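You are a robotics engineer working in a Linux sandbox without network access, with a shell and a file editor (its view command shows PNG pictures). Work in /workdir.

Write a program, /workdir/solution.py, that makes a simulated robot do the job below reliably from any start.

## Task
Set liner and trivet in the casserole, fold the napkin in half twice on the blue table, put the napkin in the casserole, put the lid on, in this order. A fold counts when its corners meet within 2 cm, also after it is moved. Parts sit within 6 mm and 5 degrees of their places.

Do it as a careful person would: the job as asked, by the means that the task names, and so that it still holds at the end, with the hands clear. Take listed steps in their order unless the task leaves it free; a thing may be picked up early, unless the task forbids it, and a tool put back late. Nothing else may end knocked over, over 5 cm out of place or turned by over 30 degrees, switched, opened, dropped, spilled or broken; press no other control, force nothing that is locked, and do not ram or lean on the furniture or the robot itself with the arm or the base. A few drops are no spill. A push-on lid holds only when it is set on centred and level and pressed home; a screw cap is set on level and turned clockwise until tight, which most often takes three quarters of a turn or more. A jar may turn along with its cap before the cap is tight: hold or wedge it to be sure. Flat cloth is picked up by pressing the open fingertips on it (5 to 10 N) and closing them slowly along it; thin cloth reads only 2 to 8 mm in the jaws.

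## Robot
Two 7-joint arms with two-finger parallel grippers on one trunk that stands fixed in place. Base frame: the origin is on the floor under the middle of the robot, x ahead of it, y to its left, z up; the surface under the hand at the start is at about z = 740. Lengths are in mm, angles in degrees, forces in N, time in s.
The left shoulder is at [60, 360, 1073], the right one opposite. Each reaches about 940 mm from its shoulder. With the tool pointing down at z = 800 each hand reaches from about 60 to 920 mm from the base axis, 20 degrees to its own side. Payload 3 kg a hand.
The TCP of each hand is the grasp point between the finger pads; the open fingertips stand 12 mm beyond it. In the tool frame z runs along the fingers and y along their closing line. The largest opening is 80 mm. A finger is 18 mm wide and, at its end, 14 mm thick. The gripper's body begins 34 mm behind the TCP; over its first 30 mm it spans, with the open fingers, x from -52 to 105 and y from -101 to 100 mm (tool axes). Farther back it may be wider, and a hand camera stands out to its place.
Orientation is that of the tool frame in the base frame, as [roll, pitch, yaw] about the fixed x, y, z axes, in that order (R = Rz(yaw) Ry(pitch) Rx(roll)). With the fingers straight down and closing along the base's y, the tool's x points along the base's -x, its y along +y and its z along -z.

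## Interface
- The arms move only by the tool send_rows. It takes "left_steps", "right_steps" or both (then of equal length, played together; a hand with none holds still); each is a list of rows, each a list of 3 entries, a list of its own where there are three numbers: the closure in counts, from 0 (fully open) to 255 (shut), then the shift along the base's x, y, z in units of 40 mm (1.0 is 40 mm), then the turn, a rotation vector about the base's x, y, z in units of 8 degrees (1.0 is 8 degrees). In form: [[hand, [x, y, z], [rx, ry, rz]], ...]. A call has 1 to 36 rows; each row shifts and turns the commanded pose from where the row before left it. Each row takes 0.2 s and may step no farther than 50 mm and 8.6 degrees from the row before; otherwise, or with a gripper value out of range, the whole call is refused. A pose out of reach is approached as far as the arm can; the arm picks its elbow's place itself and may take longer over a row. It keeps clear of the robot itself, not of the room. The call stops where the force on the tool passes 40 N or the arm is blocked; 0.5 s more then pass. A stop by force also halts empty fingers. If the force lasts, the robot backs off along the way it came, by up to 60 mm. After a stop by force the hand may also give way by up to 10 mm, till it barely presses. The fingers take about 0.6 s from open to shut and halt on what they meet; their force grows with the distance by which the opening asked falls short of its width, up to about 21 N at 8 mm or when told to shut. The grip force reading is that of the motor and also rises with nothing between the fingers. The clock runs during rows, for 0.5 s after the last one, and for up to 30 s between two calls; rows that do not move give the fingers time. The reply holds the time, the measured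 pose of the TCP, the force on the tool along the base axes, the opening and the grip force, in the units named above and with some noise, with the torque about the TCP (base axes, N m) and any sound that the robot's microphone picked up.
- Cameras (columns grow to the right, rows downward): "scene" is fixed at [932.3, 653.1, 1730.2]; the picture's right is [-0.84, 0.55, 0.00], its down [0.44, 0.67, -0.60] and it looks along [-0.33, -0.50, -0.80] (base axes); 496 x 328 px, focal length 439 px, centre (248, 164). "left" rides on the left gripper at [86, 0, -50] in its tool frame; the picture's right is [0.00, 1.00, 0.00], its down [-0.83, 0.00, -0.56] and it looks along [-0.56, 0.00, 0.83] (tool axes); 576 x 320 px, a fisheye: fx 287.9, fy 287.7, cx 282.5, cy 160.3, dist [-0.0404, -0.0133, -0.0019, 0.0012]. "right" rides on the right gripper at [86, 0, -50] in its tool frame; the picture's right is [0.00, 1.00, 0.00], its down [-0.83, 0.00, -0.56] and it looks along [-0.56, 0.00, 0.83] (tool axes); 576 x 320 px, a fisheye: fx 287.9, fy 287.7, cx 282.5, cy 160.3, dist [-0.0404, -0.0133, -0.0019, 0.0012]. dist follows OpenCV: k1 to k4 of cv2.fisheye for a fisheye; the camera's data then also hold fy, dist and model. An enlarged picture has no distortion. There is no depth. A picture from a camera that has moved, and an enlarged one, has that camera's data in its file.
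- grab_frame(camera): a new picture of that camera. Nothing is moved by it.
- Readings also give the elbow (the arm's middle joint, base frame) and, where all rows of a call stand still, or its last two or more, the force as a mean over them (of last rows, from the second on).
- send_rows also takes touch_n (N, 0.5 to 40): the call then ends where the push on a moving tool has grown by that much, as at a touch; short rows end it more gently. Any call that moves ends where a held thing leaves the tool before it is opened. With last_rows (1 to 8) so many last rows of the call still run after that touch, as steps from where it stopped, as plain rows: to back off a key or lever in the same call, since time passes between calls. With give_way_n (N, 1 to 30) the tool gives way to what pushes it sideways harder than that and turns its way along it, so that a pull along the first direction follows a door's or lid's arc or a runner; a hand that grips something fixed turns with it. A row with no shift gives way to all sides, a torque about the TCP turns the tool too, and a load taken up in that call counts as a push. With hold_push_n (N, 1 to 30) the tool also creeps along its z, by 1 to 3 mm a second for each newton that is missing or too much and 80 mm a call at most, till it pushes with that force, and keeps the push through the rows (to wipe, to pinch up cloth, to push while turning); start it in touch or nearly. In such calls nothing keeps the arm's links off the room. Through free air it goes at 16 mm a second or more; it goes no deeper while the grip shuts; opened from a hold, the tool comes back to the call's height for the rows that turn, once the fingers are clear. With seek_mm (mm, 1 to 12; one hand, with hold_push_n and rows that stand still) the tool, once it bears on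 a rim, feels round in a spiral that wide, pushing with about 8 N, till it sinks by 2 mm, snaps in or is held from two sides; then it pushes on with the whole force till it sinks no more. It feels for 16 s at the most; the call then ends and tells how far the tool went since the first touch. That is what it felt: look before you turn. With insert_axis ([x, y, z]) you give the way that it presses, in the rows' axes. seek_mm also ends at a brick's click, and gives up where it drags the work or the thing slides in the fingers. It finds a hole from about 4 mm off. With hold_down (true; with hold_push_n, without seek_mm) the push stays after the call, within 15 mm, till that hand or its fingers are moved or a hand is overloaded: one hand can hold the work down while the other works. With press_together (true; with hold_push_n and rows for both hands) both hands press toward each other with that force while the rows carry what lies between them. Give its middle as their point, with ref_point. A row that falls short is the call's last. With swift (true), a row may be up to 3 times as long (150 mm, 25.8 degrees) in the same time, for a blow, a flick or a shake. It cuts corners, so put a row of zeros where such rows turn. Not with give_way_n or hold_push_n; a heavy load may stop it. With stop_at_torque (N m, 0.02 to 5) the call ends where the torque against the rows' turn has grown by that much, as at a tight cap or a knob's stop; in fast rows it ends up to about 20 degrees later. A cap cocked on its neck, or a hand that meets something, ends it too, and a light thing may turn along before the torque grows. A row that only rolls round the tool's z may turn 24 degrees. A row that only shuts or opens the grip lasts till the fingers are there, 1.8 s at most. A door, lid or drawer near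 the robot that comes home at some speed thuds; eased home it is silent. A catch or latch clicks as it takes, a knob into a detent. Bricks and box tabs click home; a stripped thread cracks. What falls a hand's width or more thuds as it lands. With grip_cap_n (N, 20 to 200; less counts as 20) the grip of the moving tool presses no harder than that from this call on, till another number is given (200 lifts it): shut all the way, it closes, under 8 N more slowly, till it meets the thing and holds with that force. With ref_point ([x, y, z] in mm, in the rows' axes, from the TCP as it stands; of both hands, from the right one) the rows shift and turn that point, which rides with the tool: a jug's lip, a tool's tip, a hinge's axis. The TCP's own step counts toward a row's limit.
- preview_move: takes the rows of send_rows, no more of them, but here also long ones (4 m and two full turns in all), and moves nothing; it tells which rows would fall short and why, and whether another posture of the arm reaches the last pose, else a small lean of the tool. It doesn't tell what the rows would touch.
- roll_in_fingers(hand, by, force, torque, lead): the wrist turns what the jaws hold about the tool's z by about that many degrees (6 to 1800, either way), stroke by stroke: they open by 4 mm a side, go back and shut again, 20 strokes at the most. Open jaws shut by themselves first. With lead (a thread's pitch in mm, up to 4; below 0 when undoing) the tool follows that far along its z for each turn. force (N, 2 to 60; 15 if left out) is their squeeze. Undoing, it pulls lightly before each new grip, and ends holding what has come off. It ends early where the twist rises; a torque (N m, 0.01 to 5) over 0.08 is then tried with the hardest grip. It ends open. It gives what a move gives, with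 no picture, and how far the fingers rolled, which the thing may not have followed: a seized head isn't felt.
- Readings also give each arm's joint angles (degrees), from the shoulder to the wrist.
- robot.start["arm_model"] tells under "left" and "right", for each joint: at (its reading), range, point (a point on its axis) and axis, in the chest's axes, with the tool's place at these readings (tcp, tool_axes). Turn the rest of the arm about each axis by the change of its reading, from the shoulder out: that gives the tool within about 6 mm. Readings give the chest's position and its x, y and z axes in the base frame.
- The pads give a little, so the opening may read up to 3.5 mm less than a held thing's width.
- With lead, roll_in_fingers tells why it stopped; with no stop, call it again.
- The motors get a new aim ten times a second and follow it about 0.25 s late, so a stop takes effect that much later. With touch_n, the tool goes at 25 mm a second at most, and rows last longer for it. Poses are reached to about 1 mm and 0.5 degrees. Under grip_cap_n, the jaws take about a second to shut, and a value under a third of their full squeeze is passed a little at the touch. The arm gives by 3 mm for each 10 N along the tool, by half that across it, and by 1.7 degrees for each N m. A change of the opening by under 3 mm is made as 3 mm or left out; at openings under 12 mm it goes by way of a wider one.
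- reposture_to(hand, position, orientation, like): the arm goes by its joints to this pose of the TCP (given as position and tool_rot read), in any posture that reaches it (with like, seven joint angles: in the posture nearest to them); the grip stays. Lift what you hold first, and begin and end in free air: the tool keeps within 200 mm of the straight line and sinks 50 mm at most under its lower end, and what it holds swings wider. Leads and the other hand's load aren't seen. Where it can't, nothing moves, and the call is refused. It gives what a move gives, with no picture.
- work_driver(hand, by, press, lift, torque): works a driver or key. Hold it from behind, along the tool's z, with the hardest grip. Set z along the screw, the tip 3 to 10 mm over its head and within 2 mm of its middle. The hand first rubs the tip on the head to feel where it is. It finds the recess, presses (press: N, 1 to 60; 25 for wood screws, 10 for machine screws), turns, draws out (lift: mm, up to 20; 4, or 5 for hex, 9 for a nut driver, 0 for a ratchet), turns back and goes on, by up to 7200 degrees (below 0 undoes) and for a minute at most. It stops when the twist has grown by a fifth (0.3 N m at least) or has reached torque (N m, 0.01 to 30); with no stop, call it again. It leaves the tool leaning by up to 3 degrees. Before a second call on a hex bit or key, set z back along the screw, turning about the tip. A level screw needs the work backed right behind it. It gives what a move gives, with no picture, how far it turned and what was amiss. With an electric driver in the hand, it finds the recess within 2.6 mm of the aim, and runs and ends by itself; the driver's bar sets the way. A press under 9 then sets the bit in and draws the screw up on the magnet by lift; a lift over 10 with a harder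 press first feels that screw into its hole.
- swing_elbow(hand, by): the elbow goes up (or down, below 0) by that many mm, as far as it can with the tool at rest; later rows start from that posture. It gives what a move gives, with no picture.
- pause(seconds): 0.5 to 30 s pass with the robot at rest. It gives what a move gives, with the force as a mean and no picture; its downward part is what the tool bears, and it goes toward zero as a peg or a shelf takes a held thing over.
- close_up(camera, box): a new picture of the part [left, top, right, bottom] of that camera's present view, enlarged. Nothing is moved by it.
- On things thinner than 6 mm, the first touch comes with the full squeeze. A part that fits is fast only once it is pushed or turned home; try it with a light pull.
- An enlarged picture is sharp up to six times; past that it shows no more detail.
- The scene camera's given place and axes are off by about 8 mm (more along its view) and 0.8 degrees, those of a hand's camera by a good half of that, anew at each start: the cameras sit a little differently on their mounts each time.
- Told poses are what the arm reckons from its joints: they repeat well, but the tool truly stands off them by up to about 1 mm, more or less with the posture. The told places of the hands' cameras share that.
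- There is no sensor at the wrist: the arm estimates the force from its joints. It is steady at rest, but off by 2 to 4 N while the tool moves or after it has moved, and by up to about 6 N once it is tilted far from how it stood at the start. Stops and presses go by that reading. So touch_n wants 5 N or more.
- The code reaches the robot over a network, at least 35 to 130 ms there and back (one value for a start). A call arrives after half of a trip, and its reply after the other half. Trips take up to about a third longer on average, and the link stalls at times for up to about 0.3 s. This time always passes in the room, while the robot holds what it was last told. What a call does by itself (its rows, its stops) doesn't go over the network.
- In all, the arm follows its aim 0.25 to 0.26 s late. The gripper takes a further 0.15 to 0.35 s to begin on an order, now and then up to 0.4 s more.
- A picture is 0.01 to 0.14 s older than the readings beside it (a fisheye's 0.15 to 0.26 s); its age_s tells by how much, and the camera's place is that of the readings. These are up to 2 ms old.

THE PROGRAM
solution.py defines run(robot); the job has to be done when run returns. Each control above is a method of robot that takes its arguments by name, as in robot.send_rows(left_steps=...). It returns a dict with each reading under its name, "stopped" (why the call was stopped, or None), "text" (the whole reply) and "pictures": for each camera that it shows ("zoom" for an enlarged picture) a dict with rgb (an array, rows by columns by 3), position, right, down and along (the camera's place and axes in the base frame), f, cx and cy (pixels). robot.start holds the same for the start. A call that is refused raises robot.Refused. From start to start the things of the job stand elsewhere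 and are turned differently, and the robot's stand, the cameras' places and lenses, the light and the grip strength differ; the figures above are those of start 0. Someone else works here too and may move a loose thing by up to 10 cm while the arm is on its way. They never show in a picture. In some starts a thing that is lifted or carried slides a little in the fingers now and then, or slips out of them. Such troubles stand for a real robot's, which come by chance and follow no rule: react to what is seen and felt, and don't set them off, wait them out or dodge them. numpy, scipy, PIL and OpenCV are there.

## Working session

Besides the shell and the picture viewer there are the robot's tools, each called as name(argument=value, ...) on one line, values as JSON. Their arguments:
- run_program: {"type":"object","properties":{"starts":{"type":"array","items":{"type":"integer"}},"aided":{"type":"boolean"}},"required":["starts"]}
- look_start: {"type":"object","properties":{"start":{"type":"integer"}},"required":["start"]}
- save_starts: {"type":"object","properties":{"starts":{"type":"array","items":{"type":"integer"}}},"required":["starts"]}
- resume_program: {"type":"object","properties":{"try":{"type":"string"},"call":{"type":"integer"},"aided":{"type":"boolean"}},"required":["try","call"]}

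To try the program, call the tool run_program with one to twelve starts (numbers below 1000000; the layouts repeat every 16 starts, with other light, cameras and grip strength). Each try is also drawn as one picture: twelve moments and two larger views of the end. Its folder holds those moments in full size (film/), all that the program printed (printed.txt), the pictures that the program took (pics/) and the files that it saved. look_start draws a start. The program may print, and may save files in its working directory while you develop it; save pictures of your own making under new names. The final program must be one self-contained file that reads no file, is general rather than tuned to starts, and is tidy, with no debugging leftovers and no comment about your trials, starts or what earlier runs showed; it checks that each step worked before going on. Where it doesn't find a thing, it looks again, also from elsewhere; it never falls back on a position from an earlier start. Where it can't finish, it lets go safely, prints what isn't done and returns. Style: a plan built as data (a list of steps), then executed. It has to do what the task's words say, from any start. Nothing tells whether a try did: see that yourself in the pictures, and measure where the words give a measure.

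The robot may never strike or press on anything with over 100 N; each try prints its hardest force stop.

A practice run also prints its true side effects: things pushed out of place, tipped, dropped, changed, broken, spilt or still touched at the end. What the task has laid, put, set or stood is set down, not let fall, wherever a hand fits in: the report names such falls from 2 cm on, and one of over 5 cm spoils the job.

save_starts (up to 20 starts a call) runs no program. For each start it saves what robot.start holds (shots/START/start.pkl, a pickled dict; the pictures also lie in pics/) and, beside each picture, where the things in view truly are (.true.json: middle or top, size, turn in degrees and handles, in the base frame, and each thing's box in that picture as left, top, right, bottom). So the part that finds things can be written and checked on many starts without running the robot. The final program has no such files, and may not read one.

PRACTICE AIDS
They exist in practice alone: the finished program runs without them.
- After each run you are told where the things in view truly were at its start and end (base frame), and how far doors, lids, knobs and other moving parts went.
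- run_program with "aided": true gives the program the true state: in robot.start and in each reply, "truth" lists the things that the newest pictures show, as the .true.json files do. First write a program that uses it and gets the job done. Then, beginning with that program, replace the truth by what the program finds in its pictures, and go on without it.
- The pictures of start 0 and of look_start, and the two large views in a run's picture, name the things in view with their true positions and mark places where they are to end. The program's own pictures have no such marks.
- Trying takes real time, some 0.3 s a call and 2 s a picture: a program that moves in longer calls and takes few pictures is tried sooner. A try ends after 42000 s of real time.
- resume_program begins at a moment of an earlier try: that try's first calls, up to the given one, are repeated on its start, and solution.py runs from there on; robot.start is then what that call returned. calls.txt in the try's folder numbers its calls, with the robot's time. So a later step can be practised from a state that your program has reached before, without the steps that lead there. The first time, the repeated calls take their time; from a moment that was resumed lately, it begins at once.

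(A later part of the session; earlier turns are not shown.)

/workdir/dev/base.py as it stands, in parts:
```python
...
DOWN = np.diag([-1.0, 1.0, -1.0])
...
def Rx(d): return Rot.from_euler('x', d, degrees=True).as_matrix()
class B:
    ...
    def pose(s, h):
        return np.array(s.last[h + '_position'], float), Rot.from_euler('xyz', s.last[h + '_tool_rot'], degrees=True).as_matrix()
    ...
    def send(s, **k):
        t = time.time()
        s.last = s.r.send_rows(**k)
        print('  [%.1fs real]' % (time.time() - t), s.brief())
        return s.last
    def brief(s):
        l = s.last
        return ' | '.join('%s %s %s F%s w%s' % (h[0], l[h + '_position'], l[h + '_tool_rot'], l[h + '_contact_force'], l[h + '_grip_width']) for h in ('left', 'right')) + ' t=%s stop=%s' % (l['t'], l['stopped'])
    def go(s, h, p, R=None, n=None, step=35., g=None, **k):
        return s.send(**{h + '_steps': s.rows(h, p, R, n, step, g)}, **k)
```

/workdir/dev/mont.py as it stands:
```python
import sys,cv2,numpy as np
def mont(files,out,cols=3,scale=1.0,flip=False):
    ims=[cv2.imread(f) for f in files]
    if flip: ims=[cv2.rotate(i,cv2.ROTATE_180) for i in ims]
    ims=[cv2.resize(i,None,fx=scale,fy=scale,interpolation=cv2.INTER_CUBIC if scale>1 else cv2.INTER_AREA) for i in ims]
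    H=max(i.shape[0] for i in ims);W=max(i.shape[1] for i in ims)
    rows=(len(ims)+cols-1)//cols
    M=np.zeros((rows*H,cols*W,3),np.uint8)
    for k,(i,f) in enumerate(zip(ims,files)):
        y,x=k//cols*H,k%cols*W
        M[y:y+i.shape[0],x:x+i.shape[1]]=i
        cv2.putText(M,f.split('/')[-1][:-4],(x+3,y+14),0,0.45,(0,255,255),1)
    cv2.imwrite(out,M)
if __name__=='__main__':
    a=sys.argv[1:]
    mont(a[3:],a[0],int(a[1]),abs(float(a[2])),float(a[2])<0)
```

View /workdir/dev/m.png

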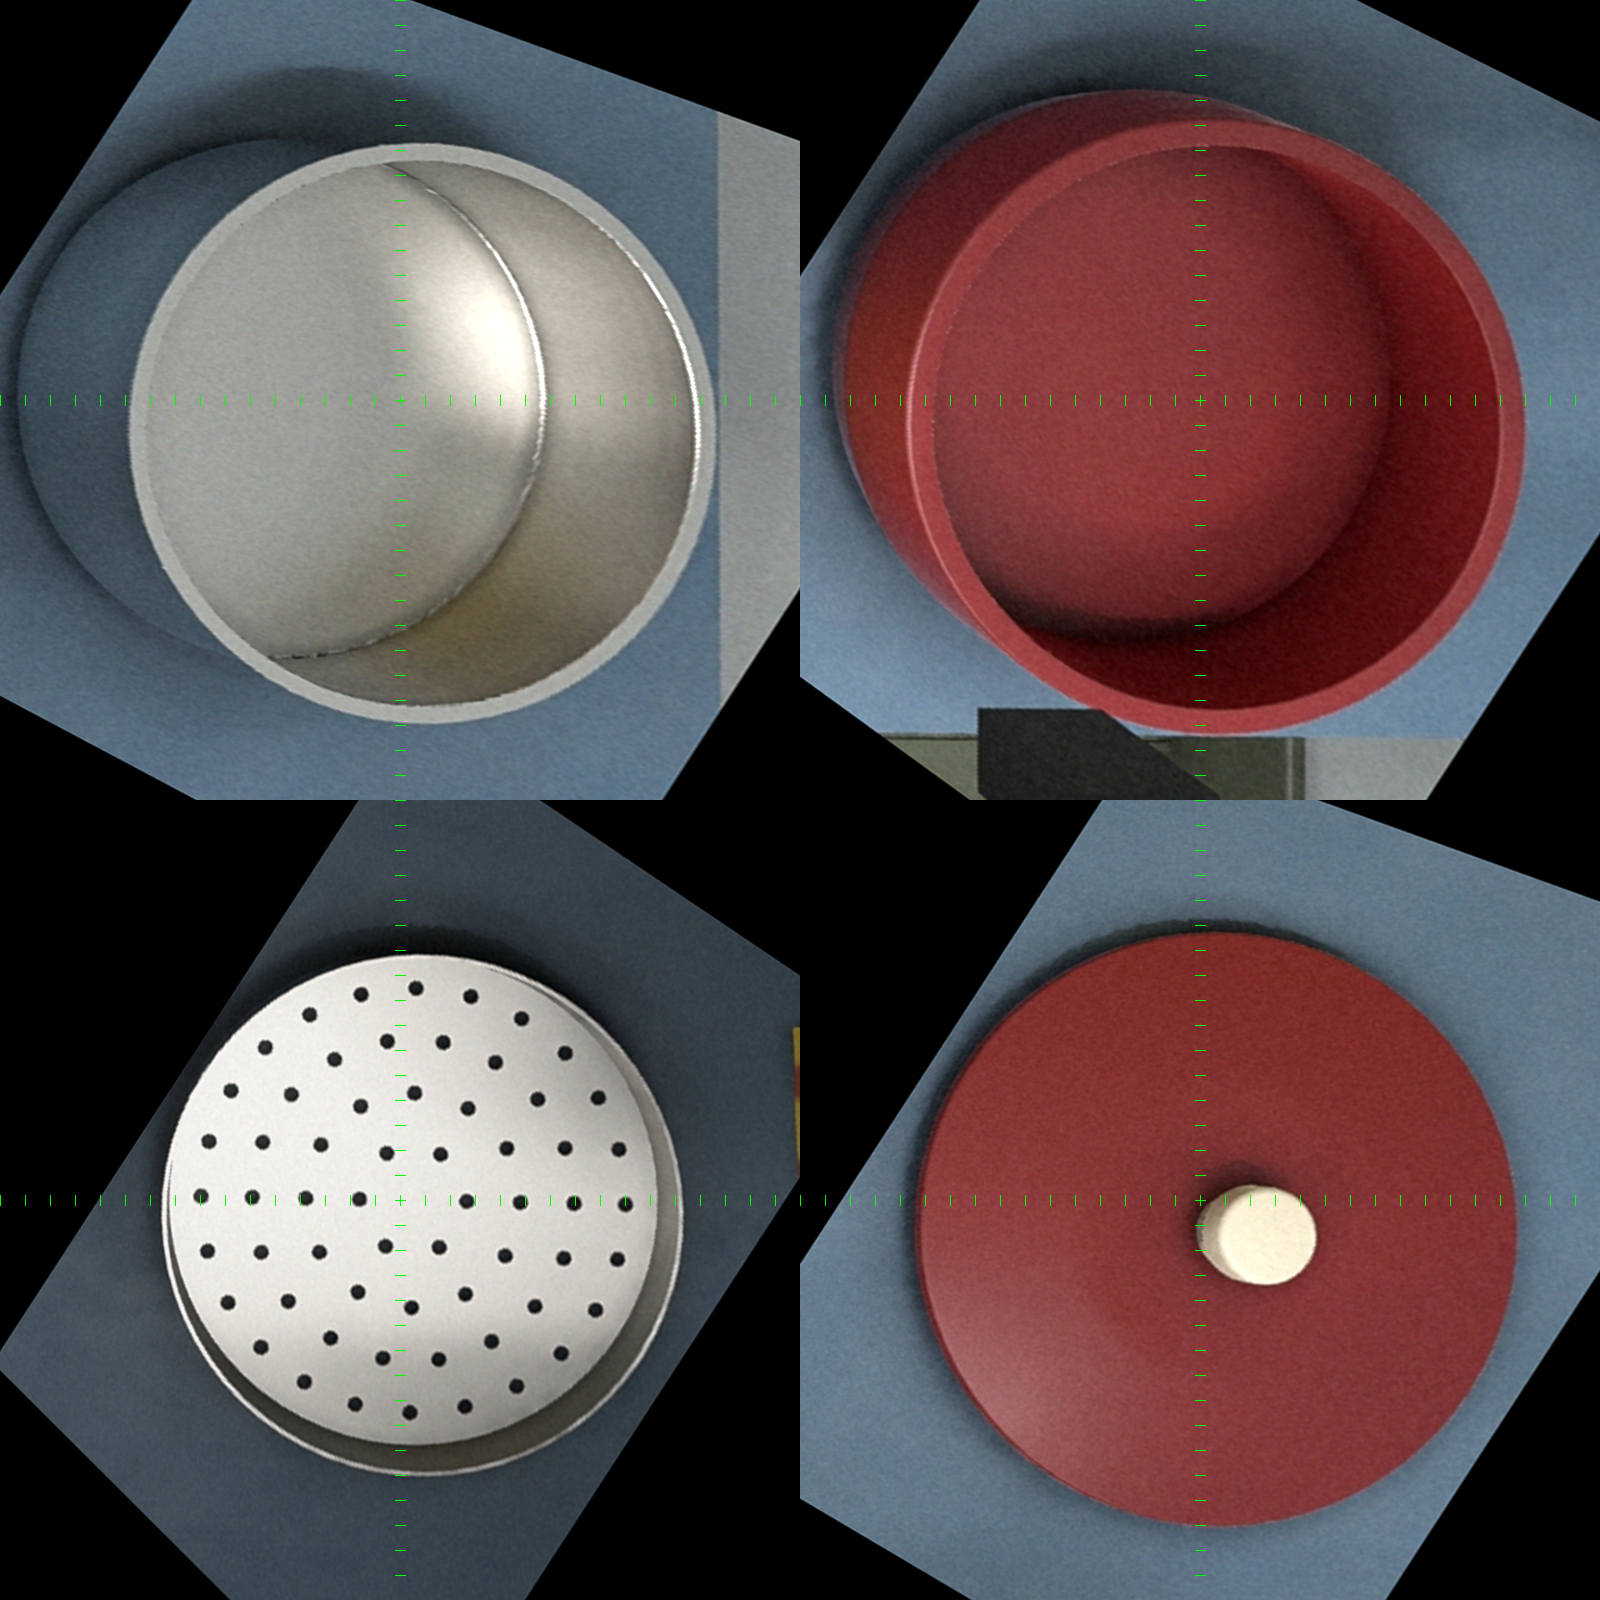

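```bash
cd /workdir; cat >> dev/base.py <<'E'
    def truth(s, names=None, cam='scene'):
        r = s.r.grab_frame(camera=cam)
        T = {t['name']: t for t in r['truth'] if 'centre' in t}
        for n in names or []:
            print('   TRUTH', n, {k: v for k, v in T.get(n, {}).items() if k not in ('name', 'box')})
        return T
    def hand(s, h, g, n=4, **k):
        s.grip[h] = g
        r = s.send(**{h + '_steps': [[int(g), [0, 0, 0], [0, 0, 0]]] * n}, **k)
        print('   grip force', r[h + '_gripper_force'], 'torque', r[h + '_ft_torque'])
        return r
    def by(s, h, d, **k):
        return s.go(h, s.pose(h)[0] + np.array(d, float), **k)
E
cat dev/base.py > solution.py; cat >> solution.py <<'E'
def run(robot):
    b = B(robot)
    T = {t['name']: t for t in robot.start['truth'] if 'centre' in t}
    b.go('left', [450, 450, 1050], DOWN)
    for depth in (772, 782, 794):
        c = np.array(b.truth(['steel liner'])['steel liner']['centre'])
        g = np.array([c[0], c[1] + 112, depth])
        b.go('right', [g[0], g[1], 860], DOWN, g=150)
        b.go('right', g, DOWN)
        b.hand('right', 255)
        b.truth(['steel liner'])
        b.by('right', [0, 0, 60], step=15)
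        b.hand('right', 255, 5)
        b.truth(['steel liner'])
        robot.grab_frame(camera='right')
        robot.close_up(camera='scene', box=[70, 0, 210, 110])
        b.by('right', [0, 0, -60], step=15, touch_n=8)
        b.hand('right', 150)
        b.by('right', [0, 0, 90])
    for depth in (754, 758):
        c = np.array(b.truth(['steel trivet'])['steel trivet']['centre'])
        g = np.array([c[0], c[1] + 103, depth])
        b.go('left', [g[0], g[1], 860], DOWN, g=150)
        b.go('left', g + [0, 0, 15], DOWN)
        b.go('left', g, DOWN, touch_n=8)
        b.hand('left', 255)
        b.truth(['steel trivet'])
        b.by('left', [0, 0, 60], step=15)
        b.hand('left', 255, 5)
        b.truth(['steel trivet'])
        robot.grab_frame(camera='left')
        b.by('left', [0, 0, -60], step=15, touch_n=8)
        b.hand('left', 150)
        b.by('left', [0, 0, 90])
E
cat > dev/out.sh <<'E'
#!/bin/bash
d=$(ls -d /workdir/runs/* | tail -1); echo $d
E
chmod +x dev/out.sh
```

```text
(no output)
```

run_program(starts=[0], aided=true)

```text
start 0: the program ran to its end; ended at 72 s after 66 calls; force stops 1, the hardest at 40 N; side effects: none; picture: runs/003_start0/film.png
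truly, at the start (base frame, mm): casserole middle [498.0, -149.0, 768.0], turned -96.0 degrees; steel liner middle [669.0, -461.0, 767.0], turned -122.0 degrees; steel trivet middle [554.0, 423.0, 750.0], turned 29.0 degrees; napkin middle [500.0, 133.0, 741.0], its own corners [[367.0, 257.0, 741.0], [380.0, -2.0, 742.0], [632.0, 8.0, 743.0], [626.0, 267.0, 742.0]], 100% lying open; blue table top [700.0, 0.0, 740.0], turned -90.0 degrees; casserole top [498.0, -149.0, 756.0], turned -96.0 degrees; casserole lid middle [856.0, 51.0, 763.0], turned -134.0 degrees
truly, at the end (base frame, mm): casserole middle [498.0, -149.0, 768.0], turned -96.0 degrees; steel liner middle [666.0, -454.0, 767.0], turned -127.0 degrees; steel trivet middle [550.0, 423.0, 750.0], turned 26.0 degrees; napkin middle [500.0, 133.0, 741.0], its own corners [[367.0, 257.0, 741.0], [380.0, -2.0, 742.0], [632.0, 8.0, 743.0], [626.0, 267.0, 742.0]], 100% lying open; blue table top [700.0, 0.0, 740.0], turned -90.0 degrees; casserole top [498.0, -149.0, 756.0], turned -96.0 degrees; casserole lid middle [856.0, 51.0, 763.0], turned -134.0 degrees; wheat flour canister middle [990.0, -530.0, 793.0], turned -90.0 degrees
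, 0.0] w32.6 t=57.9 stop=None
   TRUTH steel trivet {'centre': [552.0, 422.0, 750.0], 'size': [210.0, 210.0, 20.0], 'yaw': 28.0, 'tilt': 0, 'foot_top_z': [740.0, 760.0], 'handles': [[602.0, 332.0, 754.0]]}
  [1.3s real] l [552.3, 524.7, 860.1] [-180.0, 0.1, 179.9] F[0.8, -0.1, -1.4] w33.1 | r [666.2, -342.5, 883.9] [-179.8, 0.2, -179.7] F[1.3, 0.2, 0.2] w32.6 t=59.1 stop=None
  [1.8s real] l [552.3, 525.0, 773.1] [-180.0, 0.1, -179.6] F[2.0, 0.5, -0.2] w33.1 | r [665.9, -342.7, 884.0] [-179.7, 0.2, -179.7] F[0.4, 1.3, 0.1] w32.6 t=60.3 stop=None
  [0.9s real] l [551.9, 524.9, 757.7] [-180.0, 0.1, 179.9] F[1.5, 1.1, 0.8] w33.1 | r [666.1, -342.6, 884.0] [-179.7, 0.2, -179.7] F[0.6, 1.0, -0.2] w32.6 t=61.5 stop=None
  [1.9s real] l [552.0, 524.8, 758.0] [-179.5, 0.1, -179.9] F[2.1, 1.6, 1.4] w6.0 | r [666.1, -342.6, 884.0] [-179.8, 0.2, -179.7] F[0.6, 1.0, -0.3] w32.6 t=63.2 stop=None
   grip force 21.3 torque [-0.47, 0.2, 0.06]
   TRUTH steel trivet {'centre': [551.0, 423.0, 750.0], 'size': [210.0, 210.0, 20.0], 'yaw': 28.0, 'tilt': 0, 'foot_top_z': [740.0, 760.0], 'handles': [[599.0, 332.0, 754.0]]}
  [2.3s real] l [551.6, 525.1, 817.5] [-179.9, -0.2, 180.0] F[1.6, 0.7, -1.4] w0.0 | r [666.1, -342.6, 884.0] [-179.8, 0.2, -179.7] F[0.6, 0.2, 0.5] w32.6 t=64.7 stop=stopped in row 4 (left hand): the held thing left the tool; the commanded pose is now the measured one
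  [1.8s real] l [551.8, 525.1, 817.3] [-179.9, -0.2, 180.0] F[1.6, 0.6, -1.5] w0.0 | r [666.1, -342.6, 883.9] [-179.8, 0.2, -179.7] F[0.8, 0.2, 0.5] w32.6 t=66.3 stop=None
   grip force 16.5 torque [-0.17, 0.11, -0.06]
   TRUTH steel trivet {'centre': [550.0, 423.0, 750.0], 'size': [210.0, 210.0, 20.0], 'yaw': 26.0, 'tilt': 0, 'foot_top_z': [740.0, 760.0], 'handles': [[595.0, 330.0, 754.0]]}
  [2.6s real] l [551.4, 525.3, 772.7] [-179.9, -0.2, 180.0] F[1.0, 1.0, -0.5] w0.0 | r [666.2, -342.6, 883.9] [-179.8, 0.2, -179.7] F[0.3, 0.5, 0.4] w32.6 t=69.1 stop=stopped in row 4 (left hand): the force on the tool passed its limit at 40 N (the readings are from after the stop); the commanded pose is now the measured one
  [2.5s real] l [551.4, 525.4, 772.8] [-179.9, -0.2, 180.0] F[0.6, 0.9, -0.5] w33.1 | r [666.1, -342.6, 883.9] [-179.8, 0.2, -179.7] F[0.1, 0.5, 0.3] w32.6 t=71.0 stop=None
   grip force 0.0 torque [-0.2, 0.04, 0.08]
  [0.9s real] l [551.0, 525.2, 862.8] [-179.9, -0.2, 180.0] F[1.4, 1.0, -0.7] w33.1 | r [666.2, -342.4, 883.8] [-179.8, 0.1, -179.6] F[1.0, 0.1, -0.2] w32.6 t=72.2 stop=None
```

```bash
cd /workdir; d=$(dev/out.sh); cut -c1-230 $d/printed.txt | sed 's/\[[0-9.]*s real\]//' ; ls $d/pics | grep png | tr '\n' ' '
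```

```text
   l [449.2, 450.6, 1049.8] [-179.9, 0.1, 179.9] F[1.6, 1.0, 0.5] w79.9 | r [494.5, -161.8, 1051.0] [179.9, 0.0, 179.9] F[1.2, 0.3, 0.1] w79.9 t=2.4 stop=None
   TRUTH steel liner {'centre': [669.0, -461.0, 767.0], 'size': [232.0, 232.0, 54.0], 'yaw': -122.0, 'tilt': 0, 'foot_top_z': [740.0, 794.0], 'handles': [[576.0, -402.0, 780.0]]}
   l [449.2, 450.7, 1049.7] [180.0, 0.0, 180.0] F[0.7, 1.5, -0.7] w79.9 | r [668.6, -348.5, 860.3] [179.9, -0.1, 179.9] F[-0.2, -0.2, 0.5] w33.4 t=5.0 stop=None
   l [449.2, 450.5, 1049.7] [180.0, 0.0, 180.0] F[0.5, 1.3, -0.9] w79.9 | r [668.8, -348.5, 771.8] [180.0, -0.1, 179.9] F[1.3, 0.3, 0.8] w33.4 t=6.2 stop=None
   l [449.3, 450.5, 1049.7] [180.0, 0.0, 180.0] F[0.5, 1.3, -0.8] w79.9 | r [668.4, -348.5, 771.5] [-179.9, -0.1, 179.9] F[1.8, 0.7, 1.0] w2.9 t=7.9 stop=None
   grip force 21.2 torque [0.15, 0.28, -0.01]
   TRUTH steel liner {'centre': [665.0, -458.0, 767.0], 'size': [232.0, 232.0, 54.0], 'yaw': -124.0, 'tilt': 0, 'foot_top_z': [740.0, 794.0], 'handles': [[574.0, -397.0, 780.0]]}
   l [449.4, 450.4, 1049.7] [180.0, 0.0, 179.9] F[0.4, 1.8, -0.7] w79.9 | r [668.4, -348.8, 831.4] [-179.7, 0.2, 179.9] F[0.3, -0.4, 0.5] w0.0 t=9.7 stop=stopped in row 4 (right hand): the held thing left the tool; the 
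   l [449.3, 450.5, 1049.7] [180.0, 0.0, 180.0] F[0.4, 1.8, -1.0] w79.9 | r [668.4, -348.7, 831.4] [-179.7, 0.2, 179.9] F[0.2, -0.4, 0.6] w0.0 t=10.3 stop=stopped in row 1 (right hand): the held thing left the tool; the
   grip force 15.3 torque [0.05, 0.02, -0.02]
   TRUTH steel liner {'centre': [666.0, -458.0, 767.0], 'size': [232.0, 232.0, 54.0], 'yaw': -127.0, 'tilt': 0, 'foot_top_z': [740.0, 794.0], 'handles': [[579.0, -392.0, 780.0]]}
   l [449.3, 450.5, 1049.7] [180.0, 0.0, 180.0] F[0.6, 1.8, -0.4] w79.9 | r [669.2, -348.8, 806.1] [-179.7, 0.1, 179.9] F[0.8, 0.0, 0.8] w0.0 t=12.7 stop=stopped in row 3 (right hand): the force on the tool changed by a
   l [449.3, 450.5, 1049.7] [180.0, 0.0, 180.0] F[0.6, 1.4, -0.3] w79.9 | r [668.7, -348.7, 806.1] [-179.7, 0.2, 179.9] F[1.4, 0.0, 0.5] w33.1 t=14.5 stop=None
   grip force 0.1 torque [0.03, 0.19, -0.02]
   l [449.5, 450.4, 1049.7] [180.0, 0.0, 179.9] F[1.1, 1.0, 0.1] w79.9 | r [668.0, -348.8, 895.6] [-179.7, 0.1, 179.9] F[0.6, 0.2, 0.8] w33.1 t=15.6 stop=None
   TRUTH steel liner {'centre': [667.0, -458.0, 767.0], 'size': [232.0, 232.0, 54.0], 'yaw': -127.0, 'tilt': 0, 'foot_top_z': [740.0, 794.0], 'handles': [[579.0, -392.0, 780.0]]}
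   l [449.3, 450.5, 1049.7] [180.0, 0.0, 180.0] F[0.7, 0.7, 0.1] w79.9 | r [667.6, -345.9, 859.8] [-179.7, 0.1, 179.9] F[0.7, 1.0, 1.5] w33.1 t=16.7 stop=None
   l [449.2, 450.6, 1049.7] [180.0, 0.0, 180.0] F[0.9, 0.7, -0.2] w79.9 | r [667.4, -345.8, 783.5] [179.7, 0.1, 179.9] F[0.6, 0.6, 1.4] w33.1 t=17.8 stop=None
   l [449.4, 450.5, 1049.7] [180.0, 0.0, 180.0] F[1.0, 0.4, -0.2] w79.9 | r [667.0, -345.9, 782.1] [179.8, 0.0, 179.9] F[1.6, 0.9, 0.4] w1.9 t=19.6 stop=None
   grip force 20.8 torque [-0.12, 0.22, 0.07]
   TRUTH steel liner {'centre': [666.0, -455.0, 767.0], 'size': [232.0, 232.0, 54.0], 'yaw': -127.0, 'tilt': 0, 'foot_top_z': [740.0, 794.0], 'handles': [[579.0, -389.0, 780.0]]}
   l [449.5, 450.4, 1049.7] [180.0, 0.0, 180.0] F[0.8, 0.0, -0.5] w79.9 | r [666.5, -345.9, 841.6] [179.3, -0.1, 179.9] F[2.0, 0.3, -1.6] w1.9 t=21.0 stop=None
   l [449.4, 450.5, 1049.7] [180.0, 0.0, 180.0] F[0.8, -0.1, -0.6] w79.9 | r [667.0, -345.8, 842.4] [179.6, 0.2, 179.9] F[2.0, 0.5, -1.7] w1.9 t=22.6 stop=None
   grip force 21.2 torque [0.21, 0.22, -0.01]
   TRUTH steel liner {'centre': [666.0, -455.0, 826.0], 'size': [232.0, 232.0, 54.0], 'yaw': -127.0, 'tilt': 1, 'foot_top_z': [797.0, 855.0], 'handles': [[579.0, -389.0, 840.0]]}
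   l [449.4, 450.5, 1049.7] [180.0, 0.0, 180.0] F[1.2, 0.1, -0.5] w79.9 | r [666.9, -345.8, 782.9] [179.8, 0.1, 179.9] F[2.1, 0.9, 0.1] w1.9 t=25.9 stop=None
   l [449.4, 450.5, 1049.7] [180.0, 0.0, 180.0] F[1.2, 0.2, -0.5] w79.9 | r [666.8, -345.9, 782.9] [179.9, 0.1, 179.9] F[2.0, 0.6, 1.1] w33.1 t=27.7 stop=None
   grip force 0.1 torque [-0.03, 0.12, 0.15]
   l [449.6, 450.4, 1049.7] [180.0, 0.0, 180.0] F[1.6, 0.7, -1.6] w79.9 | r [666.8, -346.1, 872.9] [179.6, 0.0, 179.9] F[0.7, 0.7, -0.3] w33.1 t=28.9 stop=None
   TRUTH steel liner {'centre': [666.0, -455.0, 767.0], 'size': [232.0, 232.0, 54.0], 'yaw': -127.0, 'tilt': 0, 'foot_top_z': [740.0, 794.0], 'handles': [[579.0, -389.0, 780.0]]}
   l [449.3, 450.4, 1049.8] [180.0, 0.0, 180.0] F[1.3, 1.3, -1.3] w79.9 | r [665.8, -343.7, 859.6] [-180.0, -0.2, 179.9] F[1.1, 0.8, 0.3] w33.1 t=29.7 stop=None
   l [449.1, 450.6, 1049.7] [180.0, 0.0, 180.0] F[1.1, 0.8, -1.2] w79.9 | r [666.8, -342.0, 794.2] [-179.7, 0.3, -179.6] F[1.2, 1.2, 0.9] w33.1 t=30.7 stop=None
   l [449.3, 450.5, 1049.7] [180.0, 0.0, 180.0] F[0.9, 0.8, -1.1] w79.9 | r [665.9, -342.4, 793.9] [-179.9, 0.1, -179.6] F[0.5, -0.1, 0.7] w6.7 t=32.6 stop=None
   grip force 20.8 torque [0.11, 0.11, 0.08]
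   TRUTH steel liner {'centre': [666.0, -454.0, 767.0], 'size': [232.0, 232.0, 54.0], 'yaw': -127.0, 'tilt': 0, 'foot_top_z': [740.0, 794.0], 'handles': [[578.0, -389.0, 780.0]]}
   l [449.4, 450.4, 1049.7] [180.0, 0.0, 180.0] F[1.0, 1.0, -1.2] w79.9 | r [666.7, -342.1, 854.0] [-179.8, 0.2, -179.6] F[-0.5, 1.3, -0.9] w6.7 t=34.1 stop=None
   l [449.4, 450.5, 1049.7] [180.0, 0.0, 180.0] F[1.0, 0.9, -1.1] w79.9 | r [666.7, -342.2, 854.1] [-179.8, 0.2, -179.6] F[-0.2, 1.4, -0.5] w6.7 t=35.6 stop=None
   grip force 20.4 torque [0.02, -0.11, -0.08]
   TRUTH steel liner {'centre': [667.0, -443.0, 796.0], 'size': [232.0, 232.0, 54.0], 'yaw': -128.0, 'tilt': 16, 'foot_top_z': [724.0, 867.0], 'handles': [[579.0, -383.0, 827.0]]}
   l [449.3, 450.5, 1049.7] [180.0, 0.0, 180.0] F[1.2, 0.8, -1.5] w79.9 | r [666.4, -342.3, 795.6] [-179.7, 0.1, -179.7] F[-0.3, -0.8, 3.1] w6.7 t=38.8 stop=None
   l [449.4, 450.5, 1049.7] [180.0, 0.0, 180.0] F[1.1, 1.0, -1.0] w79.9 | r [666.3, -342.3, 795.6] [-179.8, 0.2, -179.7] F[0.5, -0.3, 0.4] w32.6 t=41.0 stop=None
   grip force 0.0 torque [0.15, -0.03, 0.04]
   l [449.6, 450.4, 1049.7] [180.0, 0.0, 180.0] F[2.0, 1.3, -0.6] w79.9 | r [666.0, -342.8, 884.0] [-179.8, 0.2, -179.7] F[1.2, 0.4, 1.0] w32.6 t=42.1 stop=None
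   TRUTH steel trivet {'centre': [554.0, 423.0, 750.0], 'size': [210.0, 210.0, 20.0], 'yaw': 29.0, 'tilt': 0, 'foot_top_z': [740.0, 760.0], 'handles': [[605.0, 333.0, 754.0]]}
   l [553.8, 526.0, 860.1] [179.8, -0.2, 179.9] F[1.5, 0.6, -0.7] w32.9 | r [665.9, -342.8, 884.1] [-179.7, 0.2, -179.7] F[0.8, 0.4, 0.9] w32.6 t=44.2 stop=None
   l [554.4, 526.2, 769.3] [-179.9, 0.1, 179.9] F[1.6, 1.2, -0.5] w32.9 | r [666.0, -342.7, 884.0] [-179.7, 0.2, -179.6] F[0.7, 0.3, 1.3] w32.6 t=45.4 stop=None
   l [554.4, 525.9, 756.6] [-179.9, 0.2, 179.9] F[1.9, 0.9, 0.0] w32.9 | r [666.1, -342.6, 884.0] [-179.8, 0.2, -179.7] F[0.8, 0.4, 1.2] w32.6 t=46.8 stop=stopped in row 1 (left hand): the force on the tool changed by a
   l [554.6, 525.8, 757.1] [-179.4, 0.2, -180.0] F[2.0, 1.4, 0.8] w6.2 | r [666.1, -342.6, 884.0] [-179.8, 0.2, -179.7] F[0.9, 0.3, 1.3] w32.6 t=48.8 stop=None
   grip force 21.1 torque [-0.47, 0.1, 0.06]
   TRUTH steel trivet {'centre': [554.0, 424.0, 750.0], 'size': [210.0, 210.0, 20.0], 'yaw': 29.0, 'tilt': 0, 'foot_top_z': [740.0, 760.0], 'handles': [[604.0, 334.0, 754.0]]}
   l [553.7, 526.0, 816.2] [179.9, 0.1, 179.9] F[0.9, 0.3, -3.1] w3.6 | r [666.2, -342.6, 883.8] [-179.8, 0.1, -179.7] F[0.5, 0.0, 1.0] w32.6 t=50.2 stop=None
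   l [553.9, 526.1, 816.1] [179.9, 0.2, 179.9] F[0.9, 0.2, -2.8] w3.6 | r [666.1, -342.6, 883.9] [-179.8, 0.2, -179.7] F[0.3, 0.0, 1.1] w32.6 t=51.8 stop=None
   grip force 20.7 torque [-0.08, 0.03, -0.04]
   TRUTH steel trivet {'centre': [553.0, 427.0, 788.0], 'size': [210.0, 210.0, 20.0], 'yaw': 28.0, 'tilt': 12, 'foot_top_z': [747.0, 828.0], 'handles': [[602.0, 338.0, 772.0]]}
   l [553.5, 525.5, 757.1] [-179.3, 0.2, 179.9] F[1.7, 1.1, 2.7] w6.0 | r [666.1, -342.6, 884.0] [-179.8, 0.2, -179.7] F[0.4, 0.0, 1.1] w32.6 t=54.9 stop=None
   l [553.4, 525.4, 756.4] [-180.0, 0.0, 179.9] F[1.6, 0.7, 1.3] w33.1 | r [666.1, -342.6, 884.0] [-179.8, 0.2, -179.7] F[0.4, 0.0, 1.2] w32.6 t=56.6 stop=None
   grip force 0.0 torque [-0.23, 0.17, 0.01]
   l [553.6, 526.1, 846.6] [-180.0, 0.1, 179.9] F[1.3, 0.1, -1.0] w33.1 | r [666.0, -342.5, 884.0] [-179.8, 0.2, -179.6] F[0.1, 0.2, 0.0] w32.6 t=57.9 stop=None
   TRUTH steel trivet {'centre': [552.0, 422.0, 750.0], 'size': [210.0, 210.0, 20.0], 'yaw': 28.0, 'tilt': 0, 'foot_top_z': [740.0, 760.0], 'handles': [[602.0, 332.0, 754.0]]}
   l [552.3, 524.7, 860.1] [-180.0, 0.1, 179.9] F[0.8, -0.1, -1.4] w33.1 | r [666.2, -342.5, 883.9] [-179.8, 0.2, -179.7] F[1.3, 0.2, 0.2] w32.6 t=59.1 stop=None
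   l [552.3, 525.0, 773.1] [-180.0, 0.1, -179.6] F[2.0, 0.5, -0.2] w33.1 | r [665.9, -342.7, 884.0] [-179.7, 0.2, -179.7] F[0.4, 1.3, 0.1] w32.6 t=60.3 stop=None
   l [551.9, 524.9, 757.7] [-180.0, 0.1, 179.9] F[1.5, 1.1, 0.8] w33.1 | r [666.1, -342.6, 884.0] [-179.7, 0.2, -179.7] F[0.6, 1.0, -0.2] w32.6 t=61.5 stop=None
   l [552.0, 524.8, 758.0] [-179.5, 0.1, -179.9] F[2.1, 1.6, 1.4] w6.0 | r [666.1, -342.6, 884.0] [-179.8, 0.2, -179.7] F[0.6, 1.0, -0.3] w32.6 t=63.2 stop=None
   grip force 21.3 torque [-0.47, 0.2, 0.06]
   TRUTH steel trivet {'centre': [551.0, 423.0, 750.0], 'size': [210.0, 210.0, 20.0], 'yaw': 28.0, 'tilt': 0, 'foot_top_z': [740.0, 760.0], 'handles': [[599.0, 332.0, 754.0]]}
   l [551.6, 525.1, 817.5] [-179.9, -0.2, 180.0] F[1.6, 0.7, -1.4] w0.0 | r [666.1, -342.6, 884.0] [-179.8, 0.2, -179.7] F[0.6, 0.2, 0.5] w32.6 t=64.7 stop=stopped in row 4 (left hand): the held thing left the tool; the
   l [551.8, 525.1, 817.3] [-179.9, -0.2, 180.0] F[1.6, 0.6, -1.5] w0.0 | r [666.1, -342.6, 883.9] [-179.8, 0.2, -179.7] F[0.8, 0.2, 0.5] w32.6 t=66.3 stop=None
   grip force 16.5 torque [-0.17, 0.11, -0.06]
   TRUTH steel trivet {'centre': [550.0, 423.0, 750.0], 'size': [210.0, 210.0, 20.0], 'yaw': 26.0, 'tilt': 0, 'foot_top_z': [740.0, 760.0], 'handles': [[595.0, 330.0, 754.0]]}
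   l [551.4, 525.3, 772.7] [-179.9, -0.2, 180.0] F[1.0, 1.0, -0.5] w0.0 | r [666.2, -342.6, 883.9] [-179.8, 0.2, -179.7] F[0.3, 0.5, 0.4] w32.6 t=69.1 stop=stopped in row 4 (left hand): the force on the tool passed its 
   l [551.4, 525.4, 772.8] [-179.9, -0.2, 180.0] F[0.6, 0.9, -0.5] w33.1 | r [666.1, -342.6, 883.9] [-179.8, 0.2, -179.7] F[0.1, 0.5, 0.3] w32.6 t=71.0 stop=None
   grip force 0.0 torque [-0.2, 0.04, 0.08]
   l [551.0, 525.2, 862.8] [-179.9, -0.2, 180.0] F[1.4, 1.0, -0.7] w33.1 | r [666.2, -342.4, 883.8] [-179.8, 0.1, -179.6] F[1.0, 0.1, -0.2] w32.6 t=72.2 stop=None
000_left.png 000_right.png 000_scene.png 002_scene.png 007_scene.png 010_scene.png 011_right.png 012_zoom.png 017_scene.png 021_scene.png 024_scene.png 025_right.png 026_zoom.png 031_scene.png 035_scene.png 038_scene.png 039_right.png 040_zoom.png 045_scene.png 051_scene.png 054_scene.png 055_left.png 060_scene.png 066_scene.png 069_scene.png 070_left.png 
```

```bash
cd /workdir; P=$(dev/out.sh)/pics; python3 dev/mont.py dev/m.png 2 1.3 $P/025_right.png $P/026_zoom.png $P/039_right.png $P/040_zoom.png $P/055_left.png $P/054_scene.png
```

```text
(no output)
```

View /workdir/dev/m.png

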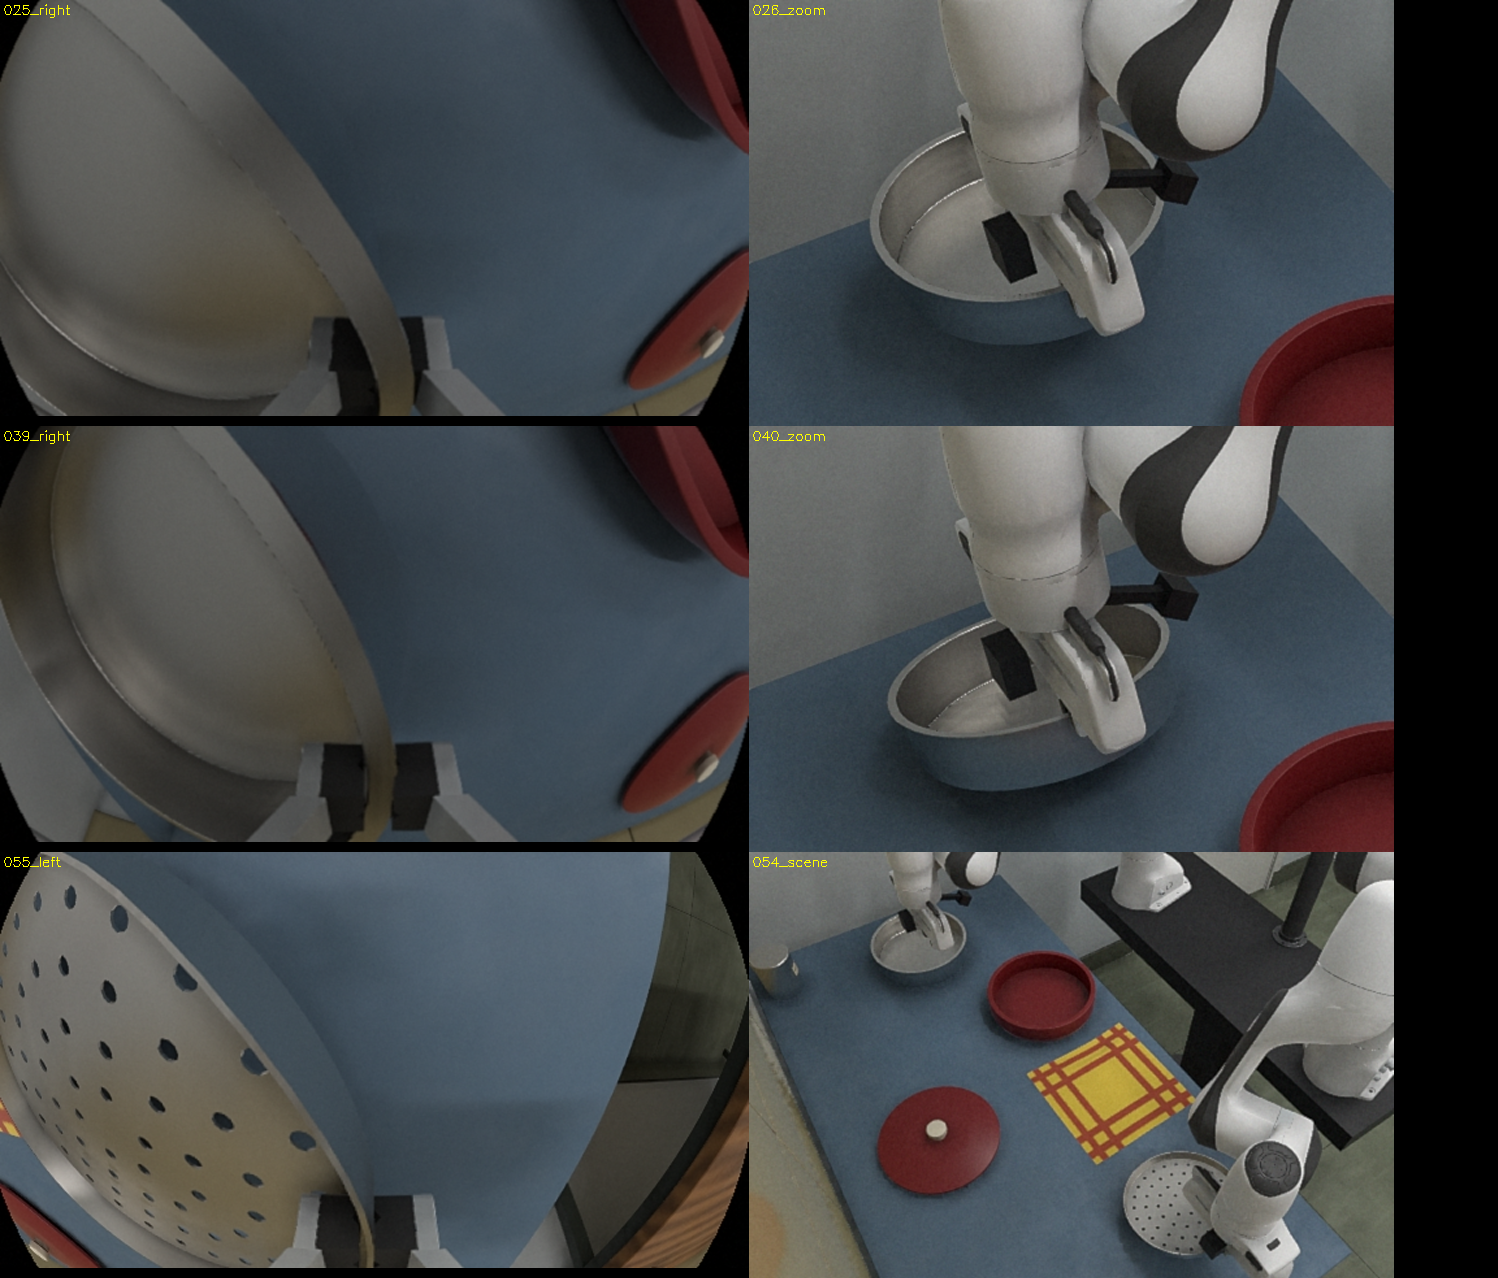

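```bash
cd /workdir; python3 - <<'E'
s=open('dev/base.py').read()
s=s.replace("print('  [%.1fs real]' % (time.time() - t), s.brief())","s.real = time.time() - t\n        if s.verbose: print('  ', s.brief([h for h in ('left', 'right') if h + '_steps' in k]))")
s=s.replace("def brief(s):","verbose = True\n    def brief(s, hs=('left', 'right')):").replace("for h in ('left', 'right')) + ' t=%s stop=%s' % (l['t'], l['stopped'])","for h in hs) + ' t=%s %s' % (l['t'], (l['stopped'] or '')[11:70])")
s=s.replace("        print('   grip force'","        if s.verbose: print('   grip force'")
open('dev/base.py','w').write(s)
E
cat dev/base.py > solution.py; cat >> solution.py <<'E'
def run(robot):
    b = B(robot); b.verbose = False
    b.go('left', [450, 450, 1050], DOWN)
    def trial(h, name, rad, depth, tilt):
        c = np.array(b.truth(cam=h)[name]['centre'])
        g = np.array([c[0], c[1] + rad, depth]); R = Rx(-tilt) @ DOWN
        b.go(h, g - R[:, 2] * 60, R, g=150)
        b.go(h, g - R[:, 2] * 10, R)
        b.go(h, g, R, touch_n=6)
        b.hand(h, 255, 2)
        out = '%s d%d t%d z%.1f w%.1f f%.1f |' % (name, depth, tilt, b.pose(h)[0][2], b.last[h + '_grip_width'], b.last[h + '_gripper_force'])
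        z0 = b.pose(h)[0]
        for dz in (10, 25, 45, 70, 70):
            b.go(h, z0 + [0, 0, dz], step=8)
            t = b.truth(cam=h)[name]
            out += ' z%d t%d w%.1f%s;' % (t['centre'][2], t['tilt'], b.last[h + '_grip_width'], '!' if b.last['stopped'] else '')
        print(out)
        if b.last[h + '_grip_width'] > 0.5:
            b.go(h, z0 + [0, 0, 1], step=15, touch_n=8)
        b.hand(h, 150, 2)
        b.go(h, z0 + [0, 0, 90], DOWN)
    b.go('right', [450, -400, 1000], DOWN)
    for depth in (772, 778, 782, 782):
        trial('right', 'steel liner', 109, depth, 0)
    b.go('left', [450, 500, 1000], DOWN)
    for depth, tilt in ((757, 0), (757, 0), (757, 6), (757, 12), (757, 12), (757, 18)):
        trial('left', 'steel trivet', 102, depth, tilt)
E
```

```text
(no output)
```

run_program(starts=[0,1,2], aided=true)

```text
start 0: the program ran to its end; ended at 160 s after 181 calls; force stops 0; side effects: none; picture: runs/004_start0/film.png
truly, at the start (base frame, mm): casserole middle [498.0, -149.0, 768.0], turned -96.0 degrees; steel liner middle [669.0, -461.0, 767.0], turned -122.0 degrees; steel trivet middle [554.0, 423.0, 750.0], turned 29.0 degrees; napkin middle [500.0, 133.0, 741.0], its own corners [[367.0, 257.0, 741.0], [380.0, -2.0, 742.0], [632.0, 8.0, 743.0], [626.0, 267.0, 742.0]], 100% lying open; blue table top [700.0, 0.0, 740.0], turned -90.0 degrees; casserole top [498.0, -149.0, 756.0], turned -96.0 degrees; casserole lid middle [856.0, 51.0, 763.0], turned -134.0 degrees
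truly, at the end (base frame, mm): casserole middle [498.0, -149.0, 768.0], turned -96.0 degrees; steel liner middle [656.0, -412.0, 767.0], turned -127.0 degrees; steel trivet middle [542.0, 419.0, 750.0], turned 22.0 degrees; napkin middle [500.0, 133.0, 741.0], its own corners [[367.0, 257.0, 741.0], [380.0, -2.0, 742.0], [632.0, 8.0, 743.0], [626.0, 267.0, 742.0]], 100% lying open; blue table top [700.0, 0.0, 740.0], turned -90.0 degrees; casserole top [498.0, -149.0, 756.0], turned -96.0 degrees; casserole lid middle [856.0, 51.0, 763.0], turned -134.0 degrees; wheat flour canister middle [990.0, -530.0, 793.0], turned -90.0 degrees
steel liner d772 t0 z771.8 w0.0 f15.1 | z767 t0 w0.0; z767 t0 w0.0; z767 t0 w0.0; z767 t0 w0.0; z767 t0 w0.0;
steel liner d778 t0 z778.0 w2.9 f20.9 | z775 t1 w2.9; z791 t1 w2.9; z811 t1 w2.9; z836 t1 w2.9; z836 t1 w2.9;
steel liner d782 t0 z782.0 w2.4 f21.2 | z776 t1 w2.4; z790 t1 w2.4; z771 t0 w8.4; z767 t0 w0.0!; z767 t0 w0.0;
steel liner d782 t0 z781.3 w1.9 f20.5 | z777 t0 w1.9; z792 t0 w1.9; z812 t0 w1.9; z836 t0 w1.9; z837 t0 w1.9;
steel trivet d757 t0 z757.6 w6.0 f20.9 | z755 t3 w5.3; z762 t7 w4.3; z774 t12 w3.6; z799 t12 w3.6; z798 t12 w3.6;
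steel trivet d757 t0 z757.4 w6.0 f21.1 | z755 t3 w5.3; z763 t7 w4.1; z773 t12 w3.6; z798 t12 w3.6; z799 t12 w3.6;
steel trivet d757 t6 z756.9 w4.3 f21.6 | z755 t3 w3.6; z764 t6 w3.1; z785 t6 w3.1; z808 t6 w3.1; z809 t6 w3.1;
steel trivet d757 t12 z758.8 w2.6 f20.7 | z759 t0 w2.6; z775 t0 w2.6; z795 t0 w2.6; z819 t0 w2.6; z820 t0 w2.6;
steel trivet d757 t12 z758.4 w2.4 f21.1 | z759 t1 w2.4; z774 t0 w2.4; z794 t0 w2.4; z820 t0 w2.4; z819 t0 w2.4;
steel trivet d757 t18 z761.4 w2.4 f20.9 | z769 t5 w2.4; z783 t5 w2.4; z804 t5 w2.4; z828 t5 w2.4; z829 t5 w2.4;

start 1: the program ran to its end; ended at 182 s after 183 calls; force stops 0; side effects: none; picture: runs/004_start1/film.png
truly, at the start (base frame, mm): casserole middle [540.0, -216.0, 768.0], turned -106.0 degrees; steel liner middle [477.0, -517.0, 767.0], turned -87.0 degrees; steel trivet middle [647.0, 396.0, 750.0], turned 77.0 degrees; napkin middle [520.0, 88.0, 741.0], its own corners [[384.0, 208.0, 741.0], [405.0, -50.0, 743.0], [656.0, -33.0, 743.0], [642.0, 225.0, 742.0]], 100% lying open; blue table top [700.0, -50.0, 740.0], turned -90.0 degrees; casserole top [540.0, -216.0, 756.0], turned -106.0 degrees; casserole lid middle [857.0, 0.0, 763.0], turned 103.0 degrees
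truly, at the end (base frame, mm): casserole middle [540.0, -216.0, 768.0], turned -106.0 degrees; steel liner middle [486.0, -516.0, 767.0], turned -83.0 degrees; steel trivet middle [658.0, 399.0, 750.0], turned 83.0 degrees; napkin middle [520.0, 88.0, 741.0], its own corners [[384.0, 208.0, 741.0], [405.0, -50.0, 743.0], [656.0, -33.0, 743.0], [642.0, 225.0, 742.0]], 100% lying open; blue table top [700.0, -50.0, 740.0], turned -90.0 degrees; casserole top [540.0, -216.0, 756.0], turned -106.0 degrees; casserole lid middle [857.0, 0.0, 763.0], turned 103.0 degrees
steel liner d772 t0 z772.4 w2.5 f41.2 | z776 t1 w2.5; z791 t1 w2.5; z811 t1 w2.5; z836 t1 w2.5; z836 t1 w2.5;
steel liner d778 t0 z778.0 w2.0 f40.4 | z776 t1 w2.0; z791 t1 w2.0; z811 t1 w2.0; z835 t0 w2.0; z837 t0 w2.0;
steel liner d782 t0 z782.3 w2.0 f40.6 | z775 t1 w2.0; z791 t1 w2.0; z811 t0 w2.0; z836 t0 w2.0; z836 t0 w2.0;
steel liner d782 t0 z782.2 w2.0 f40.8 | z775 t1 w2.0; z791 t1 w2.0; z811 t1 w2.0; z836 t1 w2.0; z836 t1 w2.0;
steel trivet d757 t0 z757.8 w5.6 f40.8 | z755 t3 w4.9; z763 t7 w3.8; z773 t12 w3.4; z800 t12 w3.4; z799 t12 w3.4;
steel trivet d757 t0 z757.9 w5.6 f40.8 | z755 t3 w4.9; z763 t7 w3.8; z772 t13 w3.2; z800 t13 w3.2; z799 t13 w3.2;
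steel trivet d757 t6 z758.4 w3.8 f40.9 | z755 t3 w3.2; z764 t6 w3.1; z786 t6 w3.1; z810 t6 w3.1; z811 t6 w3.1;
steel trivet d757 t12 z758.7 w2.3 f41.5 | z759 t0 w2.3; z774 t0 w2.3; z794 t1 w2.3; z819 t1 w2.3; z819 t1 w2.3;
steel trivet d757 t12 z758.9 w2.3 f41.2 | z760 t0 w2.3; z775 t0 w2.3; z794 t0 w2.3; z820 t0 w2.3; z820 t0 w2.3;
steel trivet d757 t18 z761.6 w2.2 f41.4 | z769 t5 w2.2; z784 t5 w2.2; z804 t5 w2.2; z829 t5 w2.2; z829 t5 w2.2;

start 2: the program ran to its end; ended at 171 s after 181 calls; force stops 1, the hardest at 82 N; side effects: none; picture: runs/004_start2/film.png
truly, at the start (base frame, mm): casserole middle [496.0, -159.0, 768.0], turned -91.0 degrees; steel liner middle [523.0, -466.0, 767.0], turned -34.0 degrees; steel trivet middle [578.0, 430.0, 750.0], turned -170.0 degrees; napkin middle [520.0, 138.0, 741.0], its own corners [[384.0, 258.0, 741.0], [405.0, 0.0, 743.0], [656.0, 17.0, 743.0], [642.0, 275.0, 742.0]], 100% lying open; blue table top [700.0, 0.0, 740.0], turned -90.0 degrees; casserole top [496.0, -159.0, 756.0], turned -91.0 degrees; casserole lid middle [844.0, 65.0, 763.0], turned 87.0 degrees
truly, at the end (base frame, mm): casserole middle [496.0, -159.0, 768.0], turned -91.0 degrees; steel liner middle [560.0, -432.0, 767.0], turned -38.0 degrees; steel trivet middle [573.0, 428.0, 750.0], turned -172.0 degrees; napkin middle [520.0, 138.0, 741.0], its own corners [[384.0, 258.0, 741.0], [405.0, 0.0, 743.0], [656.0, 17.0, 743.0], [642.0, 275.0, 742.0]], 100% lying open; blue table top [700.0, 0.0, 740.0], turned -90.0 degrees; casserole top [496.0, -159.0, 756.0], turned -91.0 degrees; casserole lid middle [844.0, 65.0, 763.0], turned 87.0 degrees
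steel liner d772 t0 z772.3 w2.0 f36.3 | z776 t0 w2.0; z792 t0 w2.0; z811 t0 w2.0; z836 t0 w2.0; z836 t0 w2.0;
steel liner d778 t0 z806.6 w0.0 f27.3 | z767 t0 w0.0; z767 t0 w0.0; z767 t0 w0.0; z767 t0 w0.0; z767 t0 w0.0;
steel liner d782 t0 z781.8 w2.0 f36.1 | z775 t1 w2.0; z792 t1 w2.0; z811 t1 w2.0; z836 t1 w2.0; z836 t1 w2.0;
steel liner d782 t0 z782.9 w2.0 f35.8 | z776 t1 w2.0; z790 t1 w2.0; z811 t1 w2.0; z836 t1 w2.0; z836 t1 w2.0;
steel trivet d757 t0 z757.3 w4.8 f36.0 | z755 t3 w4.1; z763 t7 w3.1; z774 t12 w2.4; z800 t12 w2.4; z799 t12 w2.4;
steel trivet d757 t0 z757.5 w4.4 f36.5 | z755 t3 w3.7; z763 t7 w2.7; z774 t12 w2.4; z799 t12 w2.4; z799 t12 w2.4;
steel trivet d757 t6 z758.4 w3.1 f36.5 | z755 t3 w2.4; z764 t6 w2.4; z784 t6 w2.4; z809 t6 w2.4; z810 t6 w2.4;
steel trivet d757 t12 z758.3 w2.4 f36.0 | z759 t0 w2.4; z750 t0 w0.0!; z750 t0 w0.0; z750 t0 w0.0; z750 t0 w0.0;
steel trivet d757 t12 z758.5 w2.4 f36.0 | z760 t0 w2.4; z774 t1 w2.4; z795 t1 w2.4; z819 t1 w2.4; z819 t1 w2.4;
steel trivet d757 t18 z761.1 w2.0 f35.6 | z768 t5 w2.0; z783 t5 w2.0; z804 t5 w2.0; z829 t5 w2.0; z828 t5 w2.0;
```

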